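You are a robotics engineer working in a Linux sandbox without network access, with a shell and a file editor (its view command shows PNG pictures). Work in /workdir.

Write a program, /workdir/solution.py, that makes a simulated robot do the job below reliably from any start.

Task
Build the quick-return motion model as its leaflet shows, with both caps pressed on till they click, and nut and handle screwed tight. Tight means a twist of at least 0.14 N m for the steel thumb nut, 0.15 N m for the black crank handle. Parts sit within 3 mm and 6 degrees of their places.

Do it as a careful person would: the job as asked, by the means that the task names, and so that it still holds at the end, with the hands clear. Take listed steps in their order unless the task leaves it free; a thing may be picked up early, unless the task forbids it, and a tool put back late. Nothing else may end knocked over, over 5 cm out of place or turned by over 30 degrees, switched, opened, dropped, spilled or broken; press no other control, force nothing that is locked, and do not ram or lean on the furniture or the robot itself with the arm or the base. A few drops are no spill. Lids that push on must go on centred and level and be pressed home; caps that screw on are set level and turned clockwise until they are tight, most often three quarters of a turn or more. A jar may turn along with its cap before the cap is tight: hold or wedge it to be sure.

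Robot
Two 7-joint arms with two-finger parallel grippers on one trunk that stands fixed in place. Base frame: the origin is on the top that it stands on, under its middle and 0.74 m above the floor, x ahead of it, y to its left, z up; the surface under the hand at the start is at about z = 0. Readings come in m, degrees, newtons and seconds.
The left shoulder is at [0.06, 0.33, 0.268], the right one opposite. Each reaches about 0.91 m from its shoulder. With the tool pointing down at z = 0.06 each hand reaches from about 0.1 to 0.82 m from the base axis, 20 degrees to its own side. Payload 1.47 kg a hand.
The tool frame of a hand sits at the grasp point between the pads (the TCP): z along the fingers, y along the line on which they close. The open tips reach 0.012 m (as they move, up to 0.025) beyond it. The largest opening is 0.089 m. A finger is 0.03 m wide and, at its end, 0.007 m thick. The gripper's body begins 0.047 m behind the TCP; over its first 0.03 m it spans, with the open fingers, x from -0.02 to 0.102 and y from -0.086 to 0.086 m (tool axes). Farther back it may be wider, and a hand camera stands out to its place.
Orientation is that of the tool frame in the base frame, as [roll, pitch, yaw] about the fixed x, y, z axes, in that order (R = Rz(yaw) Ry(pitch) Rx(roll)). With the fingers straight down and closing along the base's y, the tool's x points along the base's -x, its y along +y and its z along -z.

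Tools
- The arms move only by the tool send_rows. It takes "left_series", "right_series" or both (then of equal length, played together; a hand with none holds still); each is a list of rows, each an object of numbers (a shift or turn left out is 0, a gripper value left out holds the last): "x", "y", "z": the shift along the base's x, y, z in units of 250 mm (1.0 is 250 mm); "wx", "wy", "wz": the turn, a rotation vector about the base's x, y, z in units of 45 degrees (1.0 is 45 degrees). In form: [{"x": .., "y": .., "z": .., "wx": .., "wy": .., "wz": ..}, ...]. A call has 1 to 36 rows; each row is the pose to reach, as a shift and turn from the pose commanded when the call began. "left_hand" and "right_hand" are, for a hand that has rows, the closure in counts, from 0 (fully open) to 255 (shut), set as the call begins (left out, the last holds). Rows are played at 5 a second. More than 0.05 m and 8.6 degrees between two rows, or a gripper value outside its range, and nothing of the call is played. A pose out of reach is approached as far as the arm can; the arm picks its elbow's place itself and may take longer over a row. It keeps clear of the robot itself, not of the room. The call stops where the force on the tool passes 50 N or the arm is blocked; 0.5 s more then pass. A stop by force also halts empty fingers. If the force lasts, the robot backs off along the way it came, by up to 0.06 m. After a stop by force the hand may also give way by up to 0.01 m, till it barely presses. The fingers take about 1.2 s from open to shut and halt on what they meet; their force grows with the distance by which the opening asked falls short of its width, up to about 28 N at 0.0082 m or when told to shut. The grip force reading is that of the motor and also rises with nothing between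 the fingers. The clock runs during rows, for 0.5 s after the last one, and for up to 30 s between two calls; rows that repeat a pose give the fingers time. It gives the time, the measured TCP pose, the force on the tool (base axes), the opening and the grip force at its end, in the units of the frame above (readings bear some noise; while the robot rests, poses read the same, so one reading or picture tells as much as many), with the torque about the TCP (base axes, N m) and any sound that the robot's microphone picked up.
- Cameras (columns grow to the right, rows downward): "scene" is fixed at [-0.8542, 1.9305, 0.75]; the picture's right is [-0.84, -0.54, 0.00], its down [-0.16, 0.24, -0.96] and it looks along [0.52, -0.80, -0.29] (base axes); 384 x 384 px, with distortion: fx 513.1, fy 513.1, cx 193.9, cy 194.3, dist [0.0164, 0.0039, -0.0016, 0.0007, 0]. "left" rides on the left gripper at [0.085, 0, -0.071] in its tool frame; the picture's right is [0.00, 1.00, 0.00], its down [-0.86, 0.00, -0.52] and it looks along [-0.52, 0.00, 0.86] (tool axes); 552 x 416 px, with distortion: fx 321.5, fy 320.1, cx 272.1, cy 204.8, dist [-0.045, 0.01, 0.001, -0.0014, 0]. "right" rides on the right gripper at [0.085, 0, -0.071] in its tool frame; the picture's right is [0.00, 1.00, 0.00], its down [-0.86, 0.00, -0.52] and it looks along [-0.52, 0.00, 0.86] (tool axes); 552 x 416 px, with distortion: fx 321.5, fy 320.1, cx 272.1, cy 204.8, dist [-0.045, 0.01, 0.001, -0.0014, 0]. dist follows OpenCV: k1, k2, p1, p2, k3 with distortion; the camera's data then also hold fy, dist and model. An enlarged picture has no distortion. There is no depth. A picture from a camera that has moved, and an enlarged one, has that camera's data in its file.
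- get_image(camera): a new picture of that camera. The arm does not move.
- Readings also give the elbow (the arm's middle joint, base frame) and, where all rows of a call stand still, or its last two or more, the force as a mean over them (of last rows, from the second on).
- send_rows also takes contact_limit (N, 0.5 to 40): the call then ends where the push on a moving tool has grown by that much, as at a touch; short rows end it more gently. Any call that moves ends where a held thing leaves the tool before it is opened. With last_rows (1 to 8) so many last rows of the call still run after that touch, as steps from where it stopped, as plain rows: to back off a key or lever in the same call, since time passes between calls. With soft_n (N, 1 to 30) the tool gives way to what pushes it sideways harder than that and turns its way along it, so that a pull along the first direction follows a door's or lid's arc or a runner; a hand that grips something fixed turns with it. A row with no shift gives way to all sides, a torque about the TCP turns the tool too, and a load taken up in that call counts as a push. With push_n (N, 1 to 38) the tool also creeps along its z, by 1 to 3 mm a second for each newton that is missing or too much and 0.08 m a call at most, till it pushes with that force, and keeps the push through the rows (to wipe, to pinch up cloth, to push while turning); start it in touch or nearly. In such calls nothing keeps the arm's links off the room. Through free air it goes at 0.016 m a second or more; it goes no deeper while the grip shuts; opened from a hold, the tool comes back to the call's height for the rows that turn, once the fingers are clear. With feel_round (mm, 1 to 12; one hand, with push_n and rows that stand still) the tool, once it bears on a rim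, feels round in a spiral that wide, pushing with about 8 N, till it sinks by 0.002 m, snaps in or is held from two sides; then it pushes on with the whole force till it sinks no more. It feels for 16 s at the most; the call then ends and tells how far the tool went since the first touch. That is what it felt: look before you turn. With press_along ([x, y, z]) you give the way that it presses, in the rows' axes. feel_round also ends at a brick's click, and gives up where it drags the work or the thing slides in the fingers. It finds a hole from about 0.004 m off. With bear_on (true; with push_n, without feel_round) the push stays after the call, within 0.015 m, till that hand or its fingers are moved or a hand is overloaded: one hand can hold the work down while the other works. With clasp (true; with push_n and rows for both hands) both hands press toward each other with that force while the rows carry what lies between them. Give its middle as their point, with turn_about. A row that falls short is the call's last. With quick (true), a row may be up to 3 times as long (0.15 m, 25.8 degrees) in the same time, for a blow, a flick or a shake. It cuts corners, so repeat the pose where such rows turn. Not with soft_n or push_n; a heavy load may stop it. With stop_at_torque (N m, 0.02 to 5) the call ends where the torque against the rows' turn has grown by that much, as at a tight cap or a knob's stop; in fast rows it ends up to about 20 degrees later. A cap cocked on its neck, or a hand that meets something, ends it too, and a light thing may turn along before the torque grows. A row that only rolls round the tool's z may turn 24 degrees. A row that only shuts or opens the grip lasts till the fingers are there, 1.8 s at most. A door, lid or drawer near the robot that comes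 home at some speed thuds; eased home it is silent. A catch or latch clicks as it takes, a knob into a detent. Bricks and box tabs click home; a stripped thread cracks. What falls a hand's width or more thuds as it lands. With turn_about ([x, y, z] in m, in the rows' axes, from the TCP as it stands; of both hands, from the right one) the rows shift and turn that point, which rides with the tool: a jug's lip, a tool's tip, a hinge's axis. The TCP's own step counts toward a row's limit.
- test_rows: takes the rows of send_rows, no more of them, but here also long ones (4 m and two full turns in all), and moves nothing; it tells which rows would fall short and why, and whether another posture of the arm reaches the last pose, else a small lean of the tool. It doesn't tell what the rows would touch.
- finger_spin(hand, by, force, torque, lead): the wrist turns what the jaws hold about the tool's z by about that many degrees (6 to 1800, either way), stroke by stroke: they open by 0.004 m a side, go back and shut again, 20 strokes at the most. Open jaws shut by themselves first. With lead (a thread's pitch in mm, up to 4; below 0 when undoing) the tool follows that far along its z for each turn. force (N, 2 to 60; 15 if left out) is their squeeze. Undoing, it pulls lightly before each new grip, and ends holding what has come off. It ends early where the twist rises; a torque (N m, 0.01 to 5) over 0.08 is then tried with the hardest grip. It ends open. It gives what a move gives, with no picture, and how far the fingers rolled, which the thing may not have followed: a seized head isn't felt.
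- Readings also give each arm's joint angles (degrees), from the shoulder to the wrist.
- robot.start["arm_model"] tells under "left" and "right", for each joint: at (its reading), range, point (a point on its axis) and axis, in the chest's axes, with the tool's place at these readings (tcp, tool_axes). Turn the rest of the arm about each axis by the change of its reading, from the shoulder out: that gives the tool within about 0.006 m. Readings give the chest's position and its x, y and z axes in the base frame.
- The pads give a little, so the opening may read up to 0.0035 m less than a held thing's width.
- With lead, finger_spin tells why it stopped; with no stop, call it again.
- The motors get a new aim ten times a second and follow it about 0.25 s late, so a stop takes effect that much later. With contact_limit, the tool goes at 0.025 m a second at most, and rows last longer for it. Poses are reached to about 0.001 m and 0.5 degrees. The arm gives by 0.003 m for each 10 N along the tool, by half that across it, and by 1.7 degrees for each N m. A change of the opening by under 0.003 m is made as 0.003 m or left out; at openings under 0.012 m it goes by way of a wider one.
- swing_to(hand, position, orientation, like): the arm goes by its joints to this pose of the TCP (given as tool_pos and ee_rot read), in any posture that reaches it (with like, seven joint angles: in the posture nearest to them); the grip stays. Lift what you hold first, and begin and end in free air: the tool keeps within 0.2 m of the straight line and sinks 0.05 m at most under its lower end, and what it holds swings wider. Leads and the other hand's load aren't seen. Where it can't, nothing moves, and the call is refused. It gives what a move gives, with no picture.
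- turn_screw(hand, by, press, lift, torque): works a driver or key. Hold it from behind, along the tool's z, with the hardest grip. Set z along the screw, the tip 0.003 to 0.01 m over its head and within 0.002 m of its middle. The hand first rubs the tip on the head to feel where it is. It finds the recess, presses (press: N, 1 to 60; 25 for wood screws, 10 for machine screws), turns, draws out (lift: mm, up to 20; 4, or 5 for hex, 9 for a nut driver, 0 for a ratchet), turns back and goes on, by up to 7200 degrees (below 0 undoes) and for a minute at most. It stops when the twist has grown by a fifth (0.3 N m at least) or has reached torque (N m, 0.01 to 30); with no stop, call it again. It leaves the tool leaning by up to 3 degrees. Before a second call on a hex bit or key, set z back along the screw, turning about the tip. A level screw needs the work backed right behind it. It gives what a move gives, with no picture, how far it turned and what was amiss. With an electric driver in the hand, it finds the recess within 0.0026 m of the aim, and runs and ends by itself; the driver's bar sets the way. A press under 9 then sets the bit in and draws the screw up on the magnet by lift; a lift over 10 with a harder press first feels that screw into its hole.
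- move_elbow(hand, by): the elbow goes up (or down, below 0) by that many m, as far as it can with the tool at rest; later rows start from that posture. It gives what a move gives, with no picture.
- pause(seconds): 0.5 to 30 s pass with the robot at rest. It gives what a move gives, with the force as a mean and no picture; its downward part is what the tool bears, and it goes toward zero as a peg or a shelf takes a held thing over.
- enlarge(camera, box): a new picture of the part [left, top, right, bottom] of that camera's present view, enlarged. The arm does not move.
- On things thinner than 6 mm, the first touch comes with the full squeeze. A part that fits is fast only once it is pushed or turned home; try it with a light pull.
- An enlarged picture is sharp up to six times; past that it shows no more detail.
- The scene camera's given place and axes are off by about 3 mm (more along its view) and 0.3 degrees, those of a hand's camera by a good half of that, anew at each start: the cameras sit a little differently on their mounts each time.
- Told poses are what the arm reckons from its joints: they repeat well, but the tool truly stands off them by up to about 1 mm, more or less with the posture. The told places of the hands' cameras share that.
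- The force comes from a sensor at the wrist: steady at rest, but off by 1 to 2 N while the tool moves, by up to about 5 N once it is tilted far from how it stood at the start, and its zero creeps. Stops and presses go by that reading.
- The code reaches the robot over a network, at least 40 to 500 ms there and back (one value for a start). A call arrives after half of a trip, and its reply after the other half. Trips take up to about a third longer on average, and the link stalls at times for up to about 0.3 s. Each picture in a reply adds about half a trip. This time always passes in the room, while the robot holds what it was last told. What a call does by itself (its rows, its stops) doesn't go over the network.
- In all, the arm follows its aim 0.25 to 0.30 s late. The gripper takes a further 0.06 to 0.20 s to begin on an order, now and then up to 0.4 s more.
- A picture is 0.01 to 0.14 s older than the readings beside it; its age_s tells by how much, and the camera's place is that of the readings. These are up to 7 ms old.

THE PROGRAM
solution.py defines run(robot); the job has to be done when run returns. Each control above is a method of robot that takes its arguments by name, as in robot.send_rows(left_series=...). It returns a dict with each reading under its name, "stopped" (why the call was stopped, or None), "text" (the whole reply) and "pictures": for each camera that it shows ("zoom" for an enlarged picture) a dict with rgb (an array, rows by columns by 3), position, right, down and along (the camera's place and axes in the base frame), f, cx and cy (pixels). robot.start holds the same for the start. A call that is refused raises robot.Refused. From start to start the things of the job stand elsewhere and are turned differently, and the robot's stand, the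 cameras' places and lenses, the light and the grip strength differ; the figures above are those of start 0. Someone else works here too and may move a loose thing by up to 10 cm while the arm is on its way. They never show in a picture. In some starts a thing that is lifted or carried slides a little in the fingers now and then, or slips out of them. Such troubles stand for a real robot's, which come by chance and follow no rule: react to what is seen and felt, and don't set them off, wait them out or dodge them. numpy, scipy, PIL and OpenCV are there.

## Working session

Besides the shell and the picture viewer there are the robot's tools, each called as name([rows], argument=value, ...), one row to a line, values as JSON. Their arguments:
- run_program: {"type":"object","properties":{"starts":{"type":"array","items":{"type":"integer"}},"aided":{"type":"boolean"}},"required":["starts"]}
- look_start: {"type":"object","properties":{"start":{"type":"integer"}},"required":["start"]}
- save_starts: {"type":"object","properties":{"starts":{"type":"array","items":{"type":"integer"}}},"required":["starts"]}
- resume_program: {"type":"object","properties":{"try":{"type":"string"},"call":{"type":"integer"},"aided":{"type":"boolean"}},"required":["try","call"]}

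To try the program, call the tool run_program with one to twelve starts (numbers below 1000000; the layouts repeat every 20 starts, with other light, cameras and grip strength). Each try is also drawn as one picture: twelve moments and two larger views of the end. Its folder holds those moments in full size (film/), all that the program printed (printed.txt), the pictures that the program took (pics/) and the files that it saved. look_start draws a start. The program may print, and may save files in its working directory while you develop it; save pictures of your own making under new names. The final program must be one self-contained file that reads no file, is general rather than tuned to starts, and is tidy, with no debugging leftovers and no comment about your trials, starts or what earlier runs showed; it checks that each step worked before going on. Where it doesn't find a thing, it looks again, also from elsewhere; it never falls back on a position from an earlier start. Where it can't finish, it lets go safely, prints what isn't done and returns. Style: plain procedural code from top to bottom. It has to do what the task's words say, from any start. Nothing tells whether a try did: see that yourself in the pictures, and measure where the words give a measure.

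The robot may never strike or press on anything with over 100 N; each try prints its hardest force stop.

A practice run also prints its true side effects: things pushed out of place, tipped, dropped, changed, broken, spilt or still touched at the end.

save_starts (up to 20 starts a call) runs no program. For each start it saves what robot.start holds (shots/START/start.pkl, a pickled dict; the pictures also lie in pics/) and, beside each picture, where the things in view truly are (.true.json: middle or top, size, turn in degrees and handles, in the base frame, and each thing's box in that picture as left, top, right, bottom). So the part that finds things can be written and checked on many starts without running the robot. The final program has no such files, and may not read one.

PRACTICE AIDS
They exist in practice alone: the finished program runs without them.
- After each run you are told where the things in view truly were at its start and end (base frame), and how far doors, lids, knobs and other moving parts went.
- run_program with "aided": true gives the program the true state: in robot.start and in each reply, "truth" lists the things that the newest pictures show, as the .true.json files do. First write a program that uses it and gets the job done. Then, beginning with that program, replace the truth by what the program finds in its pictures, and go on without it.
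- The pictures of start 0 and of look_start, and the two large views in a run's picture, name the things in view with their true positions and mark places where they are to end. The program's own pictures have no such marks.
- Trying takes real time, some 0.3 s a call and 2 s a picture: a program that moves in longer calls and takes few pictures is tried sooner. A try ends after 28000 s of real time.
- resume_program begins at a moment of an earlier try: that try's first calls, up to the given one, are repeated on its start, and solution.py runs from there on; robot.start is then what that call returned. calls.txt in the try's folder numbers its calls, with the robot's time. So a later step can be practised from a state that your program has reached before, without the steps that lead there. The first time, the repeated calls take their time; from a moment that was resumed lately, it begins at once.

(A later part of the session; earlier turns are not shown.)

```bash
cd /workdir && cat src/10_geom.py src/20_parts.py
```

```text
"""Builds the quick-return motion model. Lengths are in mm, angles in degrees, poses are 4 x 4 matrices."""
import bisect
import functools
import itertools
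from types import SimpleNamespace

import cv2
import numpy as np
from scipy.spatial import cKDTree
from scipy.spatial.transform import Rotation

X, Y, Z = np.eye(3)
CROSSES = np.cross(np.eye(3)[:, None], np.eye(3)).transpose(0, 2, 1)


class Record(SimpleNamespace):
    """Named values; two records are equal only if they are the same one."""
    __eq__, __ne__, __hash__ = object.__eq__, object.__ne__, object.__hash__


# ---------------------------------------------------------------- poses

def unit(v):
    v = np.asarray(v, float)
    return v / np.maximum(np.linalg.norm(v, axis=-1, keepdims=True), 1e-12)


def cross_matrix(vectors):
    """The matrices that take the cross product with the vectors."""
    return np.tensordot(vectors, CROSSES, 1)


def turn(axis, angle):
    """The rotation about the axis; or, for several axes and angles, the rotations."""
    cross, angle = cross_matrix(unit(axis)), np.radians(angle)[..., None, None]
    return np.eye(3) + np.sin(angle) * cross + (1 - np.cos(angle)) * cross @ cross


def pose(position=(0, 0, 0), axes=np.eye(3)):
    result = np.eye(4)
    result[:3, :3], result[:3, 3] = axes, position
    return result


def inverse(frame):
    return pose(-frame[:3, :3].T @ frame[:3, 3], frame[:3, :3].T)


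def place(frame, points):
    return np.asarray(points, float) @ frame[:3, :3].T + frame[:3, 3]


def shifted(frame, shift):
    return pose(frame[:3, 3] + shift, frame[:3, :3])


def turned_about(frame, point, rotation):
    return pose(point + rotation @ (frame[:3, 3] - point), rotation @ frame[:3, :3])


def angle_between(a, b):
    return float(np.degrees(np.arccos(np.clip(unit(a) @ unit(b), -1, 1))))


def turn_size(rotation):
    return float(np.degrees(np.arccos(np.clip((np.trace(rotation) - 1) / 2, -1, 1))))


def turn_onto(a, b):
    """The smallest rotation that takes direction a to direction b."""
    axis = np.cross(a, b)
    if np.linalg.norm(axis) < 1e-9:
        axis = np.cross(a, X if abs(a[0]) < 0.9 else Y)
    return turn(axis, angle_between(a, b))


def heading(direction):
    return float(np.degrees(np.arctan2(direction[1], direction[0])))


# ---------------------------------------------------------------- shapes

def arc(centre, radius, first, last, count):
    angles = np.radians(np.linspace(first, last, count))
    return np.c_[centre[0] + radius * np.cos(angles), centre[1] + radius * np.sin(angles)]


def rectangle(length, width, radius=0.0):
    """A counter-clockwise outline with rounded corners."""
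    x, y = length / 2 - radius + 1e-3, width / 2 - radius + 1e-3
    count = 1 if radius == 0 else 4 if radius < 3 else 9
    corners = [(x, y), (-x, y), (-x, -y), (x, -y)]
    return np.vstack([arc(c, radius, 90 * i, 90 * i + 90, count) for i, c in enumerate(corners)])


def bevelled(bottom, top, bevel, grow=0.0):
    return [(grow - bevel, bottom), (grow, bottom + bevel), (grow, top - bevel), (grow - bevel, top)]


def solid(outline, profile, colour, at=(0, 0), ends=(-1, 1), hole=False):
    """An outline swept along z. The profile lists (growth, z); without an outline the growth is a radius.

    ends tells which way the faces look that adjoin the first and the last ring.
    """
    body = Record(profile=np.array(profile, float), colour=colour, at=np.array(at, float), ends=ends, hole=hole,
                  round=outline is None)
    if body.round:
        count = 96 if body.profile[:, 0].max() > 20 else 48 if body.profile[:, 0].max() > 5 else 24
        body.corners = np.zeros((count, 2))
        body.sides = arc((0, 0), 1, 180 / count, 360 + 180 / count, count + 1)[:-1]
    else:
        body.corners = np.array(outline, float)
        body.sides = unit(np.roll(body.corners, -1, 0) - body.corners) @ [[0, -1], [1, 0]]
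        body.origin = body.corners.min(0) - 3
        body.grid = max(0.1, np.ptp(body.corners, axis=0).max() / 1000)
        size = np.ceil((body.corners.max(0) + 3 - body.origin) / body.grid).astype(int)
        filled = np.zeros(size[::-1], np.uint8)
        cv2.fillPoly(filled, [np.round((body.corners - body.origin) / body.grid * 16).astype(np.int32)], 1, shift=4)
        body.distance = body.grid * (cv2.distanceTransform(1 - filled, cv2.DIST_L2, 5)
                                     - cv2.distanceTransform(filled, cv2.DIST_L2, 5) + filled)
    before = np.roll(body.sides, 1, 0)
    body.mitre = (body.sides + before) / (1 + (body.sides * before).sum(1, keepdims=True))
    return body


def peg(radius, bottom, top, at=(0, 0), bevel=1.0):
    return solid(None, [(radius, bottom), (radius, top - bevel), (radius - bevel, top)], "steel", at, (1, 1))


def bore(radius, bottom, top, at=(0, 0), bevel=0.3):
    return solid(None, bevelled(bottom, top, bevel, 0) * np.array([-1, 1]) + [radius, 0], None, at, hole=True)


def within(body, points, margin):
    """Which points lie inside the body, grown by the margin."""
    z = points[..., 2]
    found = (z > body.profile[0, 1] - margin) & (z < body.profile[-1, 1] + margin)
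    flat = points[found][:, :2] - body.at
    if body.round:
        distance = np.hypot(flat[:, 0], flat[:, 1])
    else:
        cell = np.clip(np.round((flat - body.origin) / body.grid), 0, np.array(body.distance.shape[::-1]) - 1)
        distance = body.distance[cell[:, 1].astype(int), cell[:, 0].astype(int)]
    found[found] = distance < np.interp(z[found], body.profile[:, 1], body.profile[:, 0]) + margin
    return found


def inside(bodies, points, margin=0.0):
    found = np.zeros(points.shape[:-1], bool)
    for body in bodies:
        if not body.hole:
            found |= within(body, points, margin)
    for body in bodies:
        if body.hole:
            found &= ~within(body, points, -margin + 0.02)
    return found


def spread(starts, ends, step):
    """Points along segments, with the number of each point's segment and the length that it stands for."""
    lengths = np.linalg.norm(ends - starts, axis=1)
    counts = np.where(lengths > 0.01, np.maximum(np.round(lengths / step), 1), 0).astype(int)
    index = np.repeat(np.arange(len(starts)), counts)
    share = (np.arange(len(index)) - (np.cumsum(counts) - counts)[index] + 0.5) / counts[index]
    return starts[index] + share[:, None] * (ends - starts)[index], index, lengths[index] / counts[index]


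def edges_and_skin(body, step):
    """Rows of (point, tangent, two face normals, length) along the edges, and of (point, normal) on the faces."""
    count, edges, skin = len(body.corners), [], []
    rings = [np.c_[body.at + body.corners + grow * body.mitre, np.full(count, z)] for grow, z in body.profile]
    faces = [np.tile(Z * body.ends[0], (count, 1))]
    for grow, rise in np.diff(body.profile, axis=0):
        faces.append(unit(np.c_[rise * body.sides, np.full(count, -grow)]) * (-1 if body.hole else 1))
    faces.append(np.tile(Z * body.ends[1], (count, 1)))
    for k, ring in enumerate(rings):
        ahead = np.roll(ring, -1, 0)
        points, i, length = spread(ring, ahead, step)
        edges.append(np.c_[points, unit(ahead - ring)[i], faces[k][i], faces[k + 1][i], length])
        if k + 1 < len(rings):
            upper = rings[k + 1]
            points, i, length = spread(ring, upper, step)
            edges.append(np.c_[points, unit(upper - ring)[i], faces[k + 1][i], faces[k + 1][i - 1], length])
            levels = max(1, round(np.linalg.norm(upper - ring, axis=1).mean() / step))
            for share in (np.arange(levels) + 0.5) / levels:
                level = ring + share * (upper - ring)
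                points, i, length = spread(level, np.roll(level, -1, 0), step)
                keep = np.diff(np.floor(np.cumsum(length) / step), prepend=0) > 0
                skin.append(np.c_[points, faces[k + 1][i]][keep])
    for ring, sign, end in ((rings[0], -1, body.ends[0]), (rings[-1], 1, body.ends[1])):
        if sign == end and not body.hole:
            spans = [np.arange(lo + step / 3, hi, step) for lo, hi in zip(ring.min(0)[:2], ring.max(0)[:2])]
            points = np.array(np.meshgrid(*spans, [ring[0, 2]])).reshape(3, -1).T
            points = points[within(body, points - 0.01 * sign * Z, 0.0)]
            skin.append(np.c_[points, np.tile(Z * sign, (len(points), 1))])
    return np.vstack(edges), np.vstack(skin)


def shape(bodies, step):
    """A model to fit to pictures and to check for collisions."""
    edges, skin, coloured = [], [], []
    for body in bodies:
        e, s = edges_and_skin(body, step)
        e = e[~inside(bodies, e[:, :3] + 0.3 * unit(e[:, 6:9] + e[:, 9:12]))]
        s = s[~inside(bodies, s[:, :3] + 0.3 * s[:, 3:]) & inside(bodies, s[:, :3] - 0.3 * s[:, 3:])]
        e = e[np.abs(e[:, 5]) < 0.9] if body.hole and body.round else e
        edges.append(e)
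        skin.append(s)
        coloured += [body.colour == bodies[0].colour] * len(s)
    edges, skin = np.vstack(edges), np.vstack(skin)
    low, high = edges[:, :3].min(0), edges[:, :3].max(0)
    return Record(bodies=bodies, colour=bodies[0].colour, step=step, bounds=np.array([low, high]),
                  centre=(low + high) / 2,
                  radius=float(np.linalg.norm(edges[:, :3] - (low + high) / 2, axis=1).max()),
                  edge=edges[:, :3], tangent=edges[:, 3:6], face_a=edges[:, 6:9], face_b=edges[:, 9:12],
                  length=edges[:, 12], crease=(edges[:, 6:9] * edges[:, 9:12]).sum(1) < 0.88,
                  skin=skin[:, :3], normal=skin[:, 3:], coloured=np.array(coloured))
# ---------------------------------------------------------------- the kit

BOARD_TOP, TRAY_TOP = 16.0, 8.0
AXLE, PIVOT, TIMING_HOLE = np.array([-30.0, 32.0]), np.array([-130.0, 32.0]), np.array([-30.0, -1.0])
CRANK, ARM_LENGTH, LINK_LENGTH = 22.0, 205.0, 75.0
RAM_TRACK, RAIL_TRACKS, RAIL_MIDDLE, ARROW_PLACE = 84.0, (64.5, 103.5), -36.0, (136.0, -36.0)
WHEEL_LEVEL, ARM_LEVEL, LINK_LEVEL = 19.0, 37.0, 46.0


def stud(bottom, shoulder, top, at):
    return solid(None, [(4, bottom), (4, shoulder - 0.5), (3.5, shoulder), (3, shoulder + 0.01), (3, top - 1), (2, top)],
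                 "steel", at, (1, 1))


def polar(radius, angle, centre=(0, 0)):
    return arc(centre, radius, angle, angle, 1)[0]


def board_bodies():
    rail_pegs = [(x, RAIL_MIDDLE + y) for x in RAIL_TRACKS for y in (-48, 48)]
    arrow_pegs = [np.add(ARROW_PLACE, (0, y)) for y in (-22, 22)] + [polar(64, a, AXLE) for a in (-125, -80)]
    return [solid(rectangle(316, 212, 4), [(0, 0), (0, BOARD_TOP - 0.6), (-0.6, BOARD_TOP)], "white"),
            solid(None, [(12, BOARD_TOP), (12, WHEEL_LEVEL)], "black", AXLE, (1, 1)), peg(4, WHEEL_LEVEL, 35, AXLE),
            solid(None, [(13, BOARD_TOP), (13, ARM_LEVEL - 0.3), (12.7, ARM_LEVEL)], "black", PIVOT, (1, 1)),
            stud(ARM_LEVEL, 46, 56, PIVOT),
            solid(None, [(3.15, 6), (3.15, BOARD_TOP - 0.3), (3.45, BOARD_TOP)], None, TIMING_HOLE, (1, 1), True),
            *[peg(3, BOARD_TOP, 28, at) for at in rail_pegs], *[peg(2.5, BOARD_TOP, 25, at) for at in arrow_pegs]]


def wheel_bodies():
    return [solid(None, bevelled(0, 8, 0.4, 44), "blue"),
            solid(rectangle(46, 24, 12), [(0, 8), (0, 17.7), (-0.3, 18)], "blue", (CRANK / 2, 0), (1, 1)),
            stud(18, 28, 38, (CRANK, 0)), bore(4.25, 0, 18), bore(3.25, 0, 8, (-33, 0))]


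def arm_bodies():
    half = np.vstack([arc((ARM_LENGTH, 0), 10, 0, 90, 7), arc((134, 9.5), 8, 3.6, 90, 6),
                      arc((66, 9.5), 8, 90, 176.4, 6), arc((0, 0), 10, 90, 180, 7)])
    return [solid(np.vstack([half, half[-2:0:-1] * (1, -1)]), bevelled(0, 8, 0.4), "yellow"),
            peg(3, 8, 23, (ARM_LENGTH, 0)), bore(4.25, 0, 8, bevel=0.4),
            solid(rectangle(68.4, 20.8), bevelled(0, 8, -0.4), None, (100.2, 0), hole=True)]


def block_bodies():
    lower = [(-1.1, 0), (-0.85, 0.25), (-0.85, 1.15), (-0.5, 1.16), (0, 1.65)]
    return [solid(rectangle(20, 20), lower + [(grow, 10 - z) for grow, z in lower[::-1]], "brass"), bore(4.28, 0, 10)]


def double_arrow_bodies():
    half = np.array([(54, 0), (32, 14), (32, 6.5), (-32, 6.5), (-32, 14)])
    return [solid(np.vstack([half, -half]), bevelled(0, 12, 0.3), "red"), *[bore(2.8, 0, 12, (x, 0)) for x in (-22, 22)]]


def curved_arrow_bodies():
    outline = np.vstack([arc((0, 0), 70.5, -135, -68.7, 16), polar(78.2, -68.7), polar(66.3, -47.3), polar(49.8, -68.7),
                         arc((0, 0), 57.5, -68.7, -135, 16)])
    return [solid(outline, bevelled(0, 12, 0.3), "red"), *[bore(2.8, 0, 12, polar(64, a)) for a in (-125, -80)]]


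def faces(width, length, bottom, top, at=(0, 0), angle=0.0, cost=0.0):
    """Two opposite faces that the fingers can take; they run along the x axis of the frame."""
    spots = np.meshgrid(np.linspace(-length / 2, length / 2, 7), [0], np.linspace(-0.45, 0.45, 9) * (top - bottom))
    return Record(frame=pose((*at, (bottom + top) / 2), turn(Z, angle)), width=width, length=length, cost=cost,
                  height=top - bottom, spots=np.reshape(spots, (3, -1)).T)


def round_faces(radius, bottom, top):
    return [faces(2 * radius, 0, bottom, top, angle=angle) for angle in range(0, 180, 15)]


def kind(name, bodies, step, grips=(), spins=1, flips=False, rests=((X, 0),), twins=(), fixed=False):
    """A kind of thing. spins: in how many ways it looks the same when turned about z (0 for a round thing);
    flips: it is the same upside down; rests: the turns that lay it on a side on which it can rest;
    twins: the turns, with shifts along x, after which it has nearly the same outline."""
    model = shape(bodies, step)
    turns = [turn(Z, 360 / (spins or 24) * i) for i in range(spins or 24)]
    turns += [turn(X, 180) @ rotation for rotation in turns if flips]
    points = np.vstack([model.edge[model.crease], model.skin])
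    slab = np.array([model.bounds[0], (*model.bounds[1, :2], bodies[0].profile[-1, 1])]) if model.radius > 150 else None
    if slab is not None:
        points = points[(points[:, 2] > slab[1, 2] + 0.1) | (np.arange(len(points)) < model.crease.sum())]
    cloud = points[np.unique(np.floor(points / 1.6), axis=0, return_index=True)[1]]
    return Record(name=name, model=model, grips=grips, spins=spins, flips=flips, fixed=fixed, slab=slab, cloud=cloud,
                  rests=[turn(*rest) for rest in rests], grasps=None,
                  twins=[shifted(turned_about(np.eye(4), model.centre, turn(axis, angle)), x * X) for axis, angle, x in twins],
                  alike=[turned_about(np.eye(4), model.centre * flips, rotation) for rotation in turns])


FACE_OR_SIDE, EITHER_FACE, ANY_WAY = ((X, 0), (X, 90)), ((X, 0), (X, 180)), ((X, 0), (X, 90), (X, 180))
BOARD = kind("motion board", board_bodies(), 1.5, fixed=True)
TRAY = kind("parts board", [solid(rectangle(260, 320), [(0, 0), (0, TRAY_TOP - 0.8), (-0.8, TRAY_TOP)], "sky")], 3.0, spins=2, fixed=True)
REST = kind("wooden rest", [solid(rectangle(28, 8), [(0, 0), (0, 10)], "wood")], 1.0, spins=2, fixed=True)
HOLDER = kind("pin holder", [solid(None, [(8, 0), (8, 19)], "wood"), bore(3.5, 0, 19)], 1.0, spins=0, fixed=True)
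TRAY_FITTINGS = ([(HOLDER, (92, -1.7)), (REST, (-87.3, 73.3)), (REST, (-87.3, -76.7))],
                 [(REST, (78, -62)), (REST, (78, -108))])
LEAFLET_WIDTH, LEAFLET_LEAN = 420.0, 27.0
WHEEL = kind("crank wheel", wheel_bodies(), 1.5, [faces(24, 22, 8, 18, (CRANK / 2, 0))], rests=EITHER_FACE)
PIN = kind("timing pin", [solid(None, [(8, 19), (8, 34), (7, 35)], "orange"),
                          solid(None, [(1.8, 0), (3, 1.2), (3, 19)], "steel", ends=(-1, -1))],
           0.7, round_faces(8, 19, 34), spins=0, rests=ANY_WAY)
ARM = kind("slotted arm", arm_bodies(), 1.5,
           [faces(35, 28, 0, 8, (x, 0), cost=cost) for x, cost in ((100, 0), (84, 0.1), (116, 0.2))]
           + [faces(20, 28, 0, 8, (x, 0), cost=cost) for x, cost in ((38, 0.6), (162, 0.9))],
           rests=EITHER_FACE, twins=[(Z, 180, 0), (Z, 180, 4.6), (Z, 180, -4.6), (Z, 0, 4.6), (Z, 0, -4.6)])
BLOCK = kind("slide block", block_bodies(), 0.7, [faces(20, 19, 1.5, 8.5, angle=a) for a in (0, 90)],
             spins=4, flips=True, rests=FACE_OR_SIDE)
RAIL = kind("guide rail", [solid(rectangle(128, 12, 1), bevelled(0, 14, 0.5), "steel"),
                           *[bore(3.2, 0, 14, (x, 0), 0.5) for x in (-48, 48)]],
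            1.0, [faces(12, 28, 0, 14, (x, 0), cost=abs(x) / 40) for x in (0, -18, 18, -36, 36)], spins=2, flips=True,
            rests=FACE_OR_SIDE, twins=[(X, 90, 0)])
RAM = kind("ram", [solid(rectangle(44, 26), [(-0.3, 0), (0, 0.3), (0, 29.2), (-0.8, 30)], "green"), peg(3, 30, 44)],
           1.0, [faces(26, 28, 14, 29), faces(44, 25, 14, 29, angle=90, cost=0.3)], spins=2,
           rests=((X, 0), (X, 90), (Y, 90)))
LINK = kind("link", [solid(rectangle(93, 18, 9), bevelled(0, 6, 0.4), "black"),
                     *[bore(3.3, 0, 6, (x, 0), 0.4) for x in (-LINK_LENGTH / 2, LINK_LENGTH / 2)]],
            1.0, [faces(18, 28, 0, 6, (x, 0), cost=abs(x) / 20) for x in (0, -4, 4, -14, 14)], spins=2, flips=True)
CAP = kind("push cap", [solid(None, [(7.5, 0), (8, 0.5), (8, 11.5), (6.5, 13)], "white"),
                        solid(None, [(3.7, 0), (3.1, 0.6), (3.1, 9)], None, ends=(-1, -1), hole=True)],
           0.7, round_faces(8, 0.5, 11.5), spins=0, rests=ANY_WAY, twins=[(X, 180, 0)])
NUT = kind("thumb nut", [solid(None, bevelled(3, 13, 0.3, 10.7), "steel"),
                         solid(None, [(7, 0), (7.5, 0.5), (7.5, 3)], "steel", ends=(-1, -1)), bore(3.3, 0, 13, bevel=0.7)],
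           0.7, round_faces(10.7, 3, 13), spins=0, rests=ANY_WAY, twins=[(X, 180, 0)])
HANDLE = kind("crank handle", [solid(None, [(12.6, 0), (12.9, 0.3), (12.9, 10.8), (12.4, 11.1), (12.4, 19), (9.4, 22)],
                                     "black"),
                               solid(None, [(3.9, 0), (3.3, 0.6), (3.3, 12)], None, ends=(-1, -1), hole=True)],
              0.7, round_faces(12.9, 0.5, 19), spins=0, rests=ANY_WAY, twins=[(X, 180, 0)])
DOUBLE_ARROW = kind("double arrow", double_arrow_bodies(), 1.0,
                    [faces(13, 28, 0, 12, (x, 0), cost=abs(x) / 30) for x in (0, -12, 12)], spins=2, flips=True)
CURVED_ARROW = kind("curved arrow", curved_arrow_bodies(), 1.0,
                    [faces(14.6, 28, 0, 12, polar(63.2, a), a + 90, abs(a + 100) / 40) for a in range(-120, -85, 5)],
                    rests=EITHER_FACE)
```

```bash
cd /workdir && cat src/30_fit.py src/35_search.py
```

```text
# ---------------------------------------------------------------- fitting shapes to pictures

TO_OPPONENT = np.array([[0.3, 0.45, 0.25], [0.8, -0.8, 0.0], [0.4, 0.4, -0.8]], np.float32)
MOST_WEIGHT = 20.0  # errors along an edge go together, so a picture counts as no more than this many measurements


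def make_view(rgb, camera, focal, centre, free=None):
    """A pinhole picture. camera is its pose (right, down, along); free marks the pixels that show the scene."""
    return Record(rgb=rgb, camera=camera, focal=focal, centre=np.array(centre, float), slopes={}, likeness={},
                  free=np.ones(rgb.shape[:2], np.uint8) if free is None else free, covers=[], coarse=None)


def project(view, points):
    local = (points - view.camera[:3, 3]) @ view.camera[:3, :3]
    depth = np.maximum(local[..., 2], 1.0)
    return view.centre + view.focal * local[..., :2] / depth[..., None], depth


def sample(image, pixels):
    grid = pixels.astype(np.float32)
    if grid.ndim == 2:
        return sample(image, grid[:, None])[:, 0]
    return cv2.remap(image, grid, None, cv2.INTER_LINEAR, borderMode=cv2.BORDER_CONSTANT, borderValue=0)


def slopes(view, level):
    """Gradients of brightness and two colour differences, and the brightness, on a picture halved level times."""
    if level not in view.slopes:
        image = view.rgb.astype(np.float32) @ TO_OPPONENT.T
        for _ in range(level):
            image = cv2.pyrDown(image)
        image = cv2.GaussianBlur(image, (0, 0), 0.8 if level == 0 else 0.5)
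        view.slopes[level] = (cv2.Scharr(image, -1, 1, 0) / 32, cv2.Scharr(image, -1, 0, 1) / 32,
                              cv2.GaussianBlur(image[..., 0], (0, 0), 2.0))
    return view.slopes[level]


def hidden(model, points, eye):
    """Which points of the model's own frame lie behind the model as seen from the eye."""
    sight = unit(eye - points)
    limits = (model.bounds[:, None] - points) / np.where(np.abs(sight) < 1e-6, 1e-6, sight)
    enter, leave = np.maximum(limits.min(0).max(1), 0.4), limits.max(0).min(1)
    found = enter < leave
    reach = enter[found, None] + (leave - enter)[found, None] * np.linspace(0.03, 0.98, 20) ** 1.5
    found[found] = inside(model.bodies, points[found, None] + sight[found, None] * reach[..., None], -0.1).any(1)
    return found


def visible(model, frame, view, points, others):
    """Which points of the model's frame show in the view, past the model itself and the other things."""
    world = place(frame, points)
    pixels = project(view, world)[0]
    shown = sample(view.free, pixels) > 0 if len(points) else np.zeros(0, bool)
    for cover, where in [(model, frame), *view.covers, *others]:
        back = inverse(where)
        shown[shown] = ~hidden(cover, place(back, world[shown]), place(back, view.camera[:3, 3]))
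    return shown


def edges_in_view(model, frame, view, others=(), most=500):
    """The numbers of the edge points that show, and which of them are on the outline."""
    sight = place(inverse(frame), view.camera[:3, 3]) - model.edge
    a, b = (sight * model.face_a).sum(1) > 0, (sight * model.face_b).sum(1) > 0
    end_on = np.abs((unit(sight) * model.tangent).sum(1)) > 0.97
    index = np.flatnonzero(((a != b) | (a & model.crease)) & ~end_on)
    index = index[sample(view.free, project(view, place(frame, model.edge[index]))[0]) > 0] if len(index) else index
    index = index[::1 + len(index) // (2 * most)]
    lifted = model.edge[index] + 0.15 * unit(model.face_a[index] + model.face_b[index])
    index = index[visible(model, frame, view, lifted, others)]
    return index, (a != b)[index]


def match_edges(model, frame, view, index, reach):
    """Looks across each edge point for the picture's nearest clear edge, up to about reach mm away."""
    points = place(frame, model.edge[index])
    pixels, depth = project(view, points)
    run = project(view, points + 0.1 * model.tangent[index] @ frame[:3, :3].T)[0] - pixels
    along = unit(run)
    across = along @ [[0, -1], [1, 0]]
    scale = view.focal / np.median(depth)
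    level = int(np.clip(np.log2(max(reach * scale / 4, 1)), 0, 3))
    span = max(reach * scale / 2 ** level, 2.0)
    offsets = np.arange(-np.ceil(span) - 1, np.ceil(span) + 1.1, 1.0)
    grid = pixels[:, None] / 2 ** level + offsets[:, None] * across[:, None]
    gx, gy, bright = slopes(view, level)
    gx, gy = sample(gx, grid), sample(gy, grid)
    normal, tangent = across.astype(np.float32)[:, None, None], along.astype(np.float32)[:, None, None]
    crossing = np.linalg.norm(gx * normal[..., 0] + gy * normal[..., 1], axis=2)
    running = np.linalg.norm(gx * tangent[..., 0] + gy * tangent[..., 1], axis=2)
    floor = 1.2 + 0.012 * sample(bright, pixels / 2 ** level)[:, None]
    clear = np.maximum(crossing - 1.5 * running - 0.3 * floor, 0)
    clear = clear / (clear + floor)
    peak = (crossing[:, 1:-1] >= crossing[:, :-2]) & (crossing[:, 1:-1] > crossing[:, 2:])
    merit = peak * clear[:, 1:-1] * np.exp(-0.5 * (offsets[1:-1] / (0.7 * span)) ** 2)
    rows, best = np.arange(len(index)), merit.argmax(1) + 1
    left, mid, right = crossing[rows, best - 1], crossing[rows, best], crossing[rows, best + 1]
    fine = np.clip(0.5 * (left - right) / np.minimum(left - 2 * mid + right, -1e-6), -0.5, 0.5)
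    sight = (pixels - view.centre) / view.focal
    direction = np.c_[across, -(across * sight).sum(1)] @ view.camera[:3, :3].T
    return Record(points=points, pixels=pixels, direction=direction, clear=clear[rows, best] * (merit.max(1) > 0),
                  miss=(offsets[best] + fine) * 2 ** level * depth / view.focal, scale=scale,
                  length=model.length[index] * np.linalg.norm(run, axis=1) * depth / view.focal * 10)


def belief(frame, shifts, turns, axes=np.eye(3)):
    """What is known of a pose beforehand: its spreads along and about the given axes."""
    both = np.kron(np.eye(2), axes)
    return frame, both @ np.diag(np.r_[shifts, np.radians(turns)] ** -2.0) @ both.T


def refine(model, frame, views, reaches, others=(), prior=None):
    """Moves the pose till the model's edges lie on the pictures' edges, looking less far at each round."""
    for reach in reaches:
        shown = [(view, *edges_in_view(model, frame, view, others)) for view in views]
        for _ in range(3):
            centre = place(frame, model.centre)
            rows, misses, weights = [np.zeros((0, 6))], [[]], [[]]
            for view, index, outline in shown:
                if len(index) > 5:
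                    m = match_edges(model, frame, view, index, reach)
                    rows.append(np.c_[m.direction, np.cross(m.points - centre, m.direction)])
                    misses.append(m.miss)
                    weight = m.clear * np.minimum(m.length, 1.0) * np.where(outline, 1.0, 0.6)
                    weights.append(weight * min(1.0, MOST_WEIGHT / (weight.sum() + 1e-6)))
            rows, misses, weights = np.vstack(rows), np.concatenate(misses), np.concatenate(weights)
            stiffness, pull = np.diag([0.005] * 3 + [0.005 * model.radius ** 2] * 3), np.zeros(6)
            if prior is not None:
                held = prior[1] * (0.1 + 0.25 * reach) ** 2
                stiffness = stiffness + held
                pull = held @ np.r_[place(prior[0], model.centre) - centre,
                                    Rotation.from_matrix(prior[0][:3, :3] @ frame[:3, :3].T).as_rotvec()]
            step = np.zeros(6)
            for softness in (0.6, 0.35, 0.25):
                robust = weights / (1 + ((misses - rows @ step) / (softness * reach)) ** 2) ** 2
                step = np.linalg.solve(rows.T * robust @ rows + stiffness, rows.T * robust @ misses + pull)
            frame = shifted(turned_about(frame, centre, Rotation.from_rotvec(step[3:]).as_matrix()), step[:3])
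            if np.linalg.norm(step[:3]) + model.radius * np.linalg.norm(step[3:]) < 0.08 * reach:
                break
    return frame
# ---------------------------------------------------------------- finding things in pictures

HUES = {"red": (1.0, -0.08, 16), "orange": (0.55, -0.6, 16), "yellow": (0.13, -0.75, 15), "brass": (0.2, -0.9, 15),
        "green": (-0.5, -0.42, 25), "blue": (-0.38, 0.42, 25), "sky": (-0.14, 0.14, 35), "wood": (0.2, -0.27, 22)}
DIRECTIONS = 8


def ramp(values, low, high):
    return np.clip((values - low) / (high - low), 0, 1)


def coarse(view):
    """The view at about a pixel a millimetre, with maps of its colours and of its edges by direction."""
    if view.coarse is None:
        ratio = min(1.0, (1.1 if view.distance > 300 else 1.8) * view.distance / view.focal)
        rgb = cv2.resize(view.rgb.astype(np.float32), None, fx=ratio, fy=ratio, interpolation=cv2.INTER_AREA)
        free = cv2.resize(view.free * 255, rgb.shape[1::-1], interpolation=cv2.INTER_AREA) == 255
        small = make_view(rgb, view.camera, view.focal * ratio, (view.centre + 0.5) * ratio - 0.5, free.astype(np.uint8))
        small.scale = small.focal / view.distance
        logs = np.log(np.maximum(rgb, 0) + 5)
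        small.chroma = logs[..., [0, 2]] - logs[..., 1:2]
        ground = cv2.resize(np.uint8(np.clip(rgb[..., 1], 0, 255)), None, fx=0.25, fy=0.25, interpolation=cv2.INTER_AREA)
        ground = cv2.resize(cv2.medianBlur(ground, int(7 * small.scale) * 2 + 1), rgb.shape[1::-1])
        small.lightness = (rgb[..., 1] + 5) / (ground + np.float32(5))
        gx, gy, bright = slopes(small, 0)
        xx, xy, yy = (gx * gx).sum(2), (gx * gy).sum(2), (gy * gy).sum(2)
        strength, angle = np.sqrt(xx + yy), np.arctan2(2 * xy, xx - yy) / 2
        sharp = np.maximum(strength - 0.6 * cv2.blur(strength, (9, 9)) - 0.3, 0)
        sharp = free * sharp / (sharp + 1 + 0.015 * bright)
        layers = [np.uint8(255 * sharp * ramp(np.abs(np.cos(angle - np.pi * i / DIRECTIONS)), 0.8, 0.95))
                  for i in range(DIRECTIONS)]
        small.edges = np.array([cv2.GaussianBlur(cv2.dilate(layer, np.ones((3, 3))), (0, 0), 0.8) for layer in layers])
        small.sharp, small.open, small.slopes, small.rgb = np.uint8(255 * sharp), small.free.copy(), None, None
        view.coarse = small
    return view.coarse


def likeness(small, colour):
    """How much each pixel of a coarse view looks like the colour, from 0 to 255."""
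    if colour not in small.likeness:
        depth = np.hypot(small.chroma[..., 0], small.chroma[..., 1])
        if colour in HUES:
            red, blue, spread = HUES[colour]
            usual = float(np.hypot(red, blue))
            cosine = (small.chroma[..., 0] * red + small.chroma[..., 1] * blue) / (depth * usual + 1e-6)
            like = ramp(cosine, *np.cos(np.radians([1.6 * spread, 0.7 * spread])).tolist())
            like *= ramp(depth / usual, *((0.55, 0.75) if colour == "blue" else (0.3, 0.6)))
            like *= ramp(depth / usual, 2.2, 1.7) if colour in ("sky", "wood") else 1
        else:
            like = ramp(depth, 0.2, 0.09)
            like *= ramp(small.lightness, 0.85, 1.25) if colour == "white" else 1
            like = (0.5 + 0.5 * like) * ramp(depth, 0.3, 0.2) * ramp(small.lightness, 1.05, 0.7) if colour == "black" else like
        small.likeness[colour] = np.uint8(255 * like * small.open)
    return small.likeness[colour]


def draw_evenly(weights, count):
    """For each row of weights, the numbers of count entries, spread evenly by weight."""
    totals = np.cumsum(weights + 1e-9, axis=1, dtype=float)
    rows = np.arange(len(weights))[:, None]
    marks = np.searchsorted((totals / totals[:, -1:] + rows).ravel(), rows + (np.arange(count) + 0.5) / count)
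    return marks - rows * weights.shape[1]


def match_outlines(model, rotations, small, centre, shifts):
    """How well the model fits, for each rotation (rows) and each shift in pixels from the centre (columns)."""
    sight = unit(small.camera[:3, 3] - centre) @ rotations
    a, b = sight @ model.face_a.T > 0, sight @ model.face_b.T > 0
    across = np.sqrt(np.maximum(1 - (sight @ model.tangent.T) ** 2, 0))
    rim = draw_evenly(((a != b) + 0.3 * (a & b & model.crease)) * across * model.length, 48)
    skin = np.flatnonzero(model.coloured)[::1 + model.coloured.sum() // 400]
    skin = skin[draw_evenly(np.maximum(sight @ model.normal[skin].T, 0), 20)]
    outward = model.face_a[rim] + model.face_b[rim]
    outward = unit(outward - sight[:, None] * (outward * sight[:, None]).sum(2, keepdims=True))
    edge, ahead, inner, outer = [project(small, centre + (points - model.centre) @ rotations.transpose(0, 2, 1))[0]
                                 for points in (model.edge[rim], model.edge[rim] + model.tangent[rim], model.skin[skin],
                                                (model.edge[rim] + 3.5 * outward)[:, ::3])]
    run = ahead - edge
    layer = np.round(np.arctan2(run[..., 0], -run[..., 1]) / np.pi * DIRECTIONS).astype(int) % DIRECTIONS
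    low = np.floor(np.minimum(edge.min((0, 1)), outer.min((0, 1))) + shifts.min(0)).astype(int) - 9
    size = np.ceil(np.maximum(edge.max((0, 1)), outer.max((0, 1))) + shifts.max(0)).astype(int) + 9 - low
    maps = np.array([cv2.warpAffine(image, np.c_[np.eye(2), -low], size.tolist(), flags=cv2.INTER_NEAREST)
                     for image in (*small.edges, likeness(small, model.colour))]).ravel()
    steps = np.round(shifts).astype(int) @ (1, size[0])
    merit = np.zeros((len(rotations), len(shifts)), np.float32)
    for pixels, layers, weight in ((edge, layer, 1.0), (inner, DIRECTIONS, 0.5), (outer, DIRECTIONS, -0.2)):
        for cells in (np.round(pixels - low).astype(int) @ (1, size[0]) + layers * size.prod()).T:
            merit += maps[cells[:, None] + steps] * np.float32(weight / 255 / pixels.shape[1])
    return merit


def onto_level(view, pixels, level):
    """The points at the given height that show at the pixels."""
    rays = np.c_[(pixels - view.centre) / view.focal, np.ones(len(pixels))] @ view.camera[:3, :3].T
    return view.camera[:3, 3] + rays * ((level - view.camera[2, 3]) / np.minimum(rays[:, 2], -1e-3))[:, None]


def likely_spots(kind, small, level, region):
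    """Pixels where the middle of such a thing may be, in groups that are seen from nearly the same side."""
    model = kind.model
    window = (int(small.scale * np.clip(model.radius, 7, 30)) | 1,) * 2
    likely = cv2.blur(likeness(small, model.colour), window) > (25 if model.colour in HUES else 50)
    if kind.slab is None:
        likely &= cv2.dilate(small.edges.max(0), np.ones(window)) > 75
    stride = int(small.scale * (2.2 if kind.slab is None else 4.5))
    pixels = np.argwhere(likely[::stride, ::stride])[:, ::-1] * stride
    points = onto_level(small, pixels, level)
    wanted = region(points)
    pixels, points = pixels[wanted], points[wanted]
    cells = np.floor(pixels / (small.focal * (0.25 if kind.slab is None else 0.6))) @ (1, 100)
    return [(pixels[cells == cell], points[cells == cell]) for cell in np.unique(cells)]


def resting_turns(kind, rest):
    spins = kind.spins if abs(rest[2, 2]) > 0.5 else 1
    count = 1 if spins == 0 else int(np.clip(1.4 * kind.model.radius, 24, 240) / spins)
    return np.array([turn(Z, 360 / max(spins, 1) * i / count) @ rest for i in range(count)])


def rough_poses(kind, view, floor, region):
    """The best matches of the thing as it may rest on the floor: rows of (merit, pose, view)."""
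    small, model, found = coarse(view), kind.model, []
    for rest in kind.rests:
        rotations, level = resting_turns(kind, rest), floor - ((kind.cloud - model.centre) @ rest[2]).min()
        for pixels, points in likely_spots(kind, small, level, region):
            centre = points.mean(0)
            merit = match_outlines(model, rotations, small, centre, pixels - project(small, centre)[0])
            best = merit.max(0)
            for _ in range(3):
                spot = best.argmax()
                rotation = rotations[merit[:, spot].argmax()]
                found.append((best[spot], pose(points[spot] - rotation @ model.centre, rotation), view))
                best[np.linalg.norm(points - points[spot], axis=1) < 12] = -1
    return found


def best_tilt(kind, frame, view):
    """The best match among poses that are tilted, turned and shifted a little from the given one."""
    small, model = coarse(view), kind.model
    half = np.diff(model.bounds, axis=0)[0] / 2
    limits = np.minimum(np.array([18, 20, 6]) / np.array([max(half[1:]), max(half[::2]), max(half[:2])]), 0.8)
    draws = np.random.default_rng(0).uniform(-1, 1, (700, 3))
    draws = np.vstack([np.zeros(3), draws[np.linalg.norm(draws[:, :2], axis=1) < 1] * (1, 1, kind.spins > 0)])
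    rotations = frame[:3, :3] @ Rotation.from_rotvec(draws * limits).as_matrix()
    shifts = np.array(list(itertools.product(range(-4, 5), repeat=2))) * round(small.scale)
    centre = place(frame, model.centre)
    merit = match_outlines(model, rotations, small, centre, shifts)
    merit -= 0.06 * np.linalg.norm(draws[:, :2], axis=1, keepdims=True)
    row, column = np.unravel_index(merit.argmax(), merit.shape)
    centre = onto_level(small, project(small, centre)[0] + shifts[[column]], centre[2])[0]
    return merit.max(), pose(centre - rotations[row] @ model.centre, rotations[row])


def cover_of(small, points, grow):
    """The pixels of a coarse view on which the points fall, with the gaps between them closed."""
    cover = np.zeros(small.free.shape, np.uint8)
    pixels = np.round(project(small, points)[0]).astype(int)
    pixels = pixels[((pixels >= 0) & (pixels < cover.shape[::-1])).all(1)]
    cover[pixels[:, 1], pixels[:, 0]] = 1
    return cv2.dilate(cover, np.ones((int(2 * grow * small.scale) | 1,) * 2)) > 0


def explain(views, thing):
    """Takes a thing that has been found out of the maps in which the others are sought."""
    model, slab = thing.kind.model, thing.kind.slab
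    points = np.vstack([model.edge, model.skin])
    points = points if slab is None else points[points[:, 2] > slab[1, 2] + 0.1]
    for small in map(coarse, views):
        cover = cover_of(small, place(thing.pose, points), 1.2)
        small.edges[:, cover] //= 3
        if slab is not None:
            small.edges[:, cover_of(small, place(thing.pose, model.edge), 2.5)] //= 2
        small.open[cover] = 0
        small.likeness.clear()


def distinct(m):
    """The lengths of matched edge points, shared among those that lie on one edge of the picture."""
    pixels = m.pixels / m.scale
    crowd = np.array([m.length[near].sum() for near in cKDTree(pixels).query_ball_point(pixels, 0.9)])
    return m.length / np.maximum(crowd / 1.8, 1)


def support(model, frame, views, others=()):
    """How well the pictures bear the pose out, from 0 to 1: by edges all round and by colour."""
    total, weights, colours, seen, evidence = 0.0, 1e-3, [[]], 0.0, 0.0
    for view in views:
        index, outline = edges_in_view(model, frame, view, others)
        if len(index) < 6:
            continue
        small, m = coarse(view), match_edges(model, frame, view, index, 0.6)
        rim = project(small, m.points)[0]
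        met = m.clear * np.exp(-0.5 * (m.miss / (0.25 + 0.6 / m.scale)) ** 2) * (0.4 + 0.6 * sample(small.open, rim))
        lengths = m.length * np.where(outline, 1.0, 0.4)
        outward = (model.face_a[index] + model.face_b[index]) @ frame[:3, :3].T
        out = m.direction * np.sign((m.direction * outward).sum(1, keepdims=True)) @ view.camera[:3, :3]
        sector = (np.arctan2(out[:, 1], out[:, 0]) / np.pi * 4 + 4).astype(int) % 8
        shares = lengths / (np.bincount(sector, lengths)[sector] + 3) ** 0.65
        total, weights = total + met @ shares, weights + shares.sum()
        evidence += distinct(m) @ (met - 0.3)
        facing = ((place(inverse(frame), view.camera[:3, 3]) - model.skin) * model.normal).sum(1) > 0
        skin = np.flatnonzero(facing & model.coloured)
        skin = skin[::1 + len(skin) // 200]
        skin = skin[visible(model, frame, view, model.skin[skin], others)]
        if len(skin):
            colours.append(sample(likeness(small, model.colour), project(small, place(frame, model.skin[skin]))[0]) / 255)
            seen = max(seen, sample(view.free, project(view, place(frame, model.edge[::7]))[0]).mean())
    colours = np.concatenate(colours)
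    fit = Record(edges=total / weights, colour=colours.mean() if len(colours) else 0.0, seen=seen, evidence=evidence)
    fit.score = fit.edges * (0.4 + 0.6 * ramp(fit.colour, 0, 0.6)) * ramp(seen, 0, 0.6)
    return fit


def same_pose(kind, a, b, distance, angle):
    if np.linalg.norm(place(a, kind.model.centre) - place(b, kind.model.centre)) > distance:
        return False
    return min(turn_size((a @ alike)[:3, :3] @ b[:3, :3].T) for alike in kind.alike) < angle


def floor_under(things, points):
    """The height of the table or of the board under each point."""
    heights = np.zeros(len(points))
    for thing in things:
        if thing.kind.slab is not None:
            over = (np.abs(place(inverse(thing.pose), points)[:, :2]) < thing.kind.slab[1, :2] - 1).all(1)
            heights[over] = thing.kind.slab[1, 2]
    return heights


def height_over_floor(things, kind, frame):
    points = place(frame, kind.cloud)
    return (points[:, 2] - floor_under(things, points)).min()


def dropped(things, kind, frame, view):
    """The pose moved along the line of sight till the thing touches the table or a board."""
    sight = place(frame, kind.model.centre) - view.camera[:3, 3]
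    for _ in range(2):
        frame = shifted(frame, -sight / sight[2] * height_over_floor(things, kind, frame))
    return frame


def fitted(things, kind, frame, view, views, lean):
    """A rough pose from one view, fitted to all the views and scored; lean is how much it may tilt."""
    frame = dropped(things, kind, frame, view)
    frame = refine(kind.model, frame, [view], (3, 1.5), prior=belief(frame, (9, 9, 0.3), (lean, lean, 20)))
    frame, sight = dropped(things, kind, frame, view), view.camera[:3, 3] - place(frame, kind.model.centre)
    lifts, found = (0,) if kind.fixed else (0, 9), []
    for guess in [shifted(frame, lift * sight / sight[2]) for lift in lifts]:
        prior = belief(guess, (9, 9, 0.5 if kind.fixed else 2.5), (lean, lean, 20))
        frame = refine(kind.model, guess, views, (3, 1.5, 0.8, 0.5), prior=prior)
        fit = support(kind.model, frame, views)
        height = height_over_floor(things, kind, frame)
        fit.score *= ramp(height, -12, -2.5) * (0.7 + 0.3 * ramp(height, 20, 11)) * (0.93 if lean > 1 else 1)
        fit.score *= 0.85 if frame[2, 2] < 0 and not kind.flips else 1
        found.append(Record(kind=kind, pose=frame, fit=fit, placed=False))
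    return max(found, key=lambda thing: thing.fit.score)


def candidates(things, kind, views, region, count):
    """Poses of such a thing that the pictures suggest, fitted and scored, best first."""
    floor = 0 if kind.slab is not None else TRAY_TOP
    rough = sorted([row for view in views for row in rough_poses(kind, view, floor, region)], key=lambda row: -row[0])
    kept = []
    for row in rough:
        if row[0] > 0.6 * rough[0][0] and len(kept) < count and \
                not any(same_pose(kind, row[1], other[1], max(10, kind.model.radius / 3), 40) for other in kept):
            kept.append(row)
    found = []
    for merit, frame, view in kept:
        near = [other for other in views if sample(other.free, project(other, place(frame, kind.cloud[::50]))[0]).any()]
        found.append(fitted(things, kind, frame, view, near, 0.3))
        if not kind.fixed:
            better, frame = best_tilt(kind, frame, view)
            if better > 0.8 * rough[0][0]:
                found.append(fitted(things, kind, frame, view, near, 20))
    return sorted(found, key=lambda thing: -thing.fit.score)


def best_twin(kind, frame, views):
    """Of the pose and those that have nearly the same outline, the one that the views bear out best."""
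    def merit(guess):
        prior = belief(guess, (1.5, 1.5, 0.5), (1, 1, 2))
        fits = [support(kind.model, refine(kind.model, guess, [view], (1.5, 0.7, 0.4), prior=prior), [view]) for view in views]
        return sum(fit.edges * fit.evidence for fit in fits)

    twins = [refine(kind.model, frame @ twin, views, (3, 1.5, 0.8, 0.5), prior=belief(frame @ twin, (4, 4, 1), (2, 2, 3)))
             for twin in kind.twins]
    return max([frame] + twins, key=merit) if twins else frame


def fittings_of(tray, views):
    """The wooden rests and the pin holder of a parts board, in the arrangement that the pictures show."""
    def woodenness(fittings):
        tops = np.vstack([place(thing.pose, thing.kind.cloud[thing.kind.cloud[:, 2] > 9]) for thing in fittings])
        return np.max([sample(likeness(small, "wood"), project(small, tops)[0]) for small in map(coarse, views)], 0).mean()

    return max(([Record(kind=kind, pose=tray.pose @ alike @ pose((*at, TRAY_TOP)), placed=False) for kind, at in fittings]
                for fittings in TRAY_FITTINGS for alike in TRAY.alike), key=woodenness)


def find_leaflet(views, middle):
    """The pose of the middle of the leaflet's front foot, from its foot line and the lower ends of its sides."""
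    upward, half = turn(Y, LEAFLET_LEAN) @ Z, LEAFLET_WIDTH / 2
    foot = np.linspace(-half, half, 28)[:, None] * Y
    sides = np.array([side * half * Y + height * upward for side in (-1, 1) for height in range(6, 60, 9)])
    points, runs = np.vstack([foot, sides]), np.vstack([np.tile(Y, (len(foot), 1)), np.tile(upward, (len(sides), 1))])

    def merit(frame, shifts):
        met = np.zeros((len(shifts), len(points)))
        for small in map(coarse, views):
            world = place(frame, points) + shifts[:, None]
            pixels = project(small, world)[0]
            run = project(small, world + runs @ frame[:3, :3].T)[0] - pixels
            layer = np.round(np.arctan2(run[..., 0], -run[..., 1]) / np.pi * DIRECTIONS).astype(int) % DIRECTIONS
            cells = np.clip(np.round(pixels), 0, np.array(small.free.shape[::-1]) - 1).astype(int)
            met = np.maximum(met, small.edges[layer, cells[..., 1], cells[..., 0]])
        return met.mean(1) - 0.3 * shifts[:, 0]

    frame = pose((560, middle, 0))
    for turns, ahead, aside in ((range(-12, 13), range(-70, 70, 2), range(-200, 201, 40)),
                                ((-0.5, 0, 0.5), range(-12, 5), range(-60, 61, 2))):
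        shifts = np.array(list(itertools.product(ahead, aside, [0])), float)
        frames = [frame @ pose(axes=turn(Z, angle)) for angle in turns]
        merits = np.array([merit(turned, shifts @ turned[:3, :3].T) for turned in frames])
        row, column = np.unravel_index(merits.argmax(), merits.shape)
        frame = frames[row] @ pose(shifts[column])
    return frame
```

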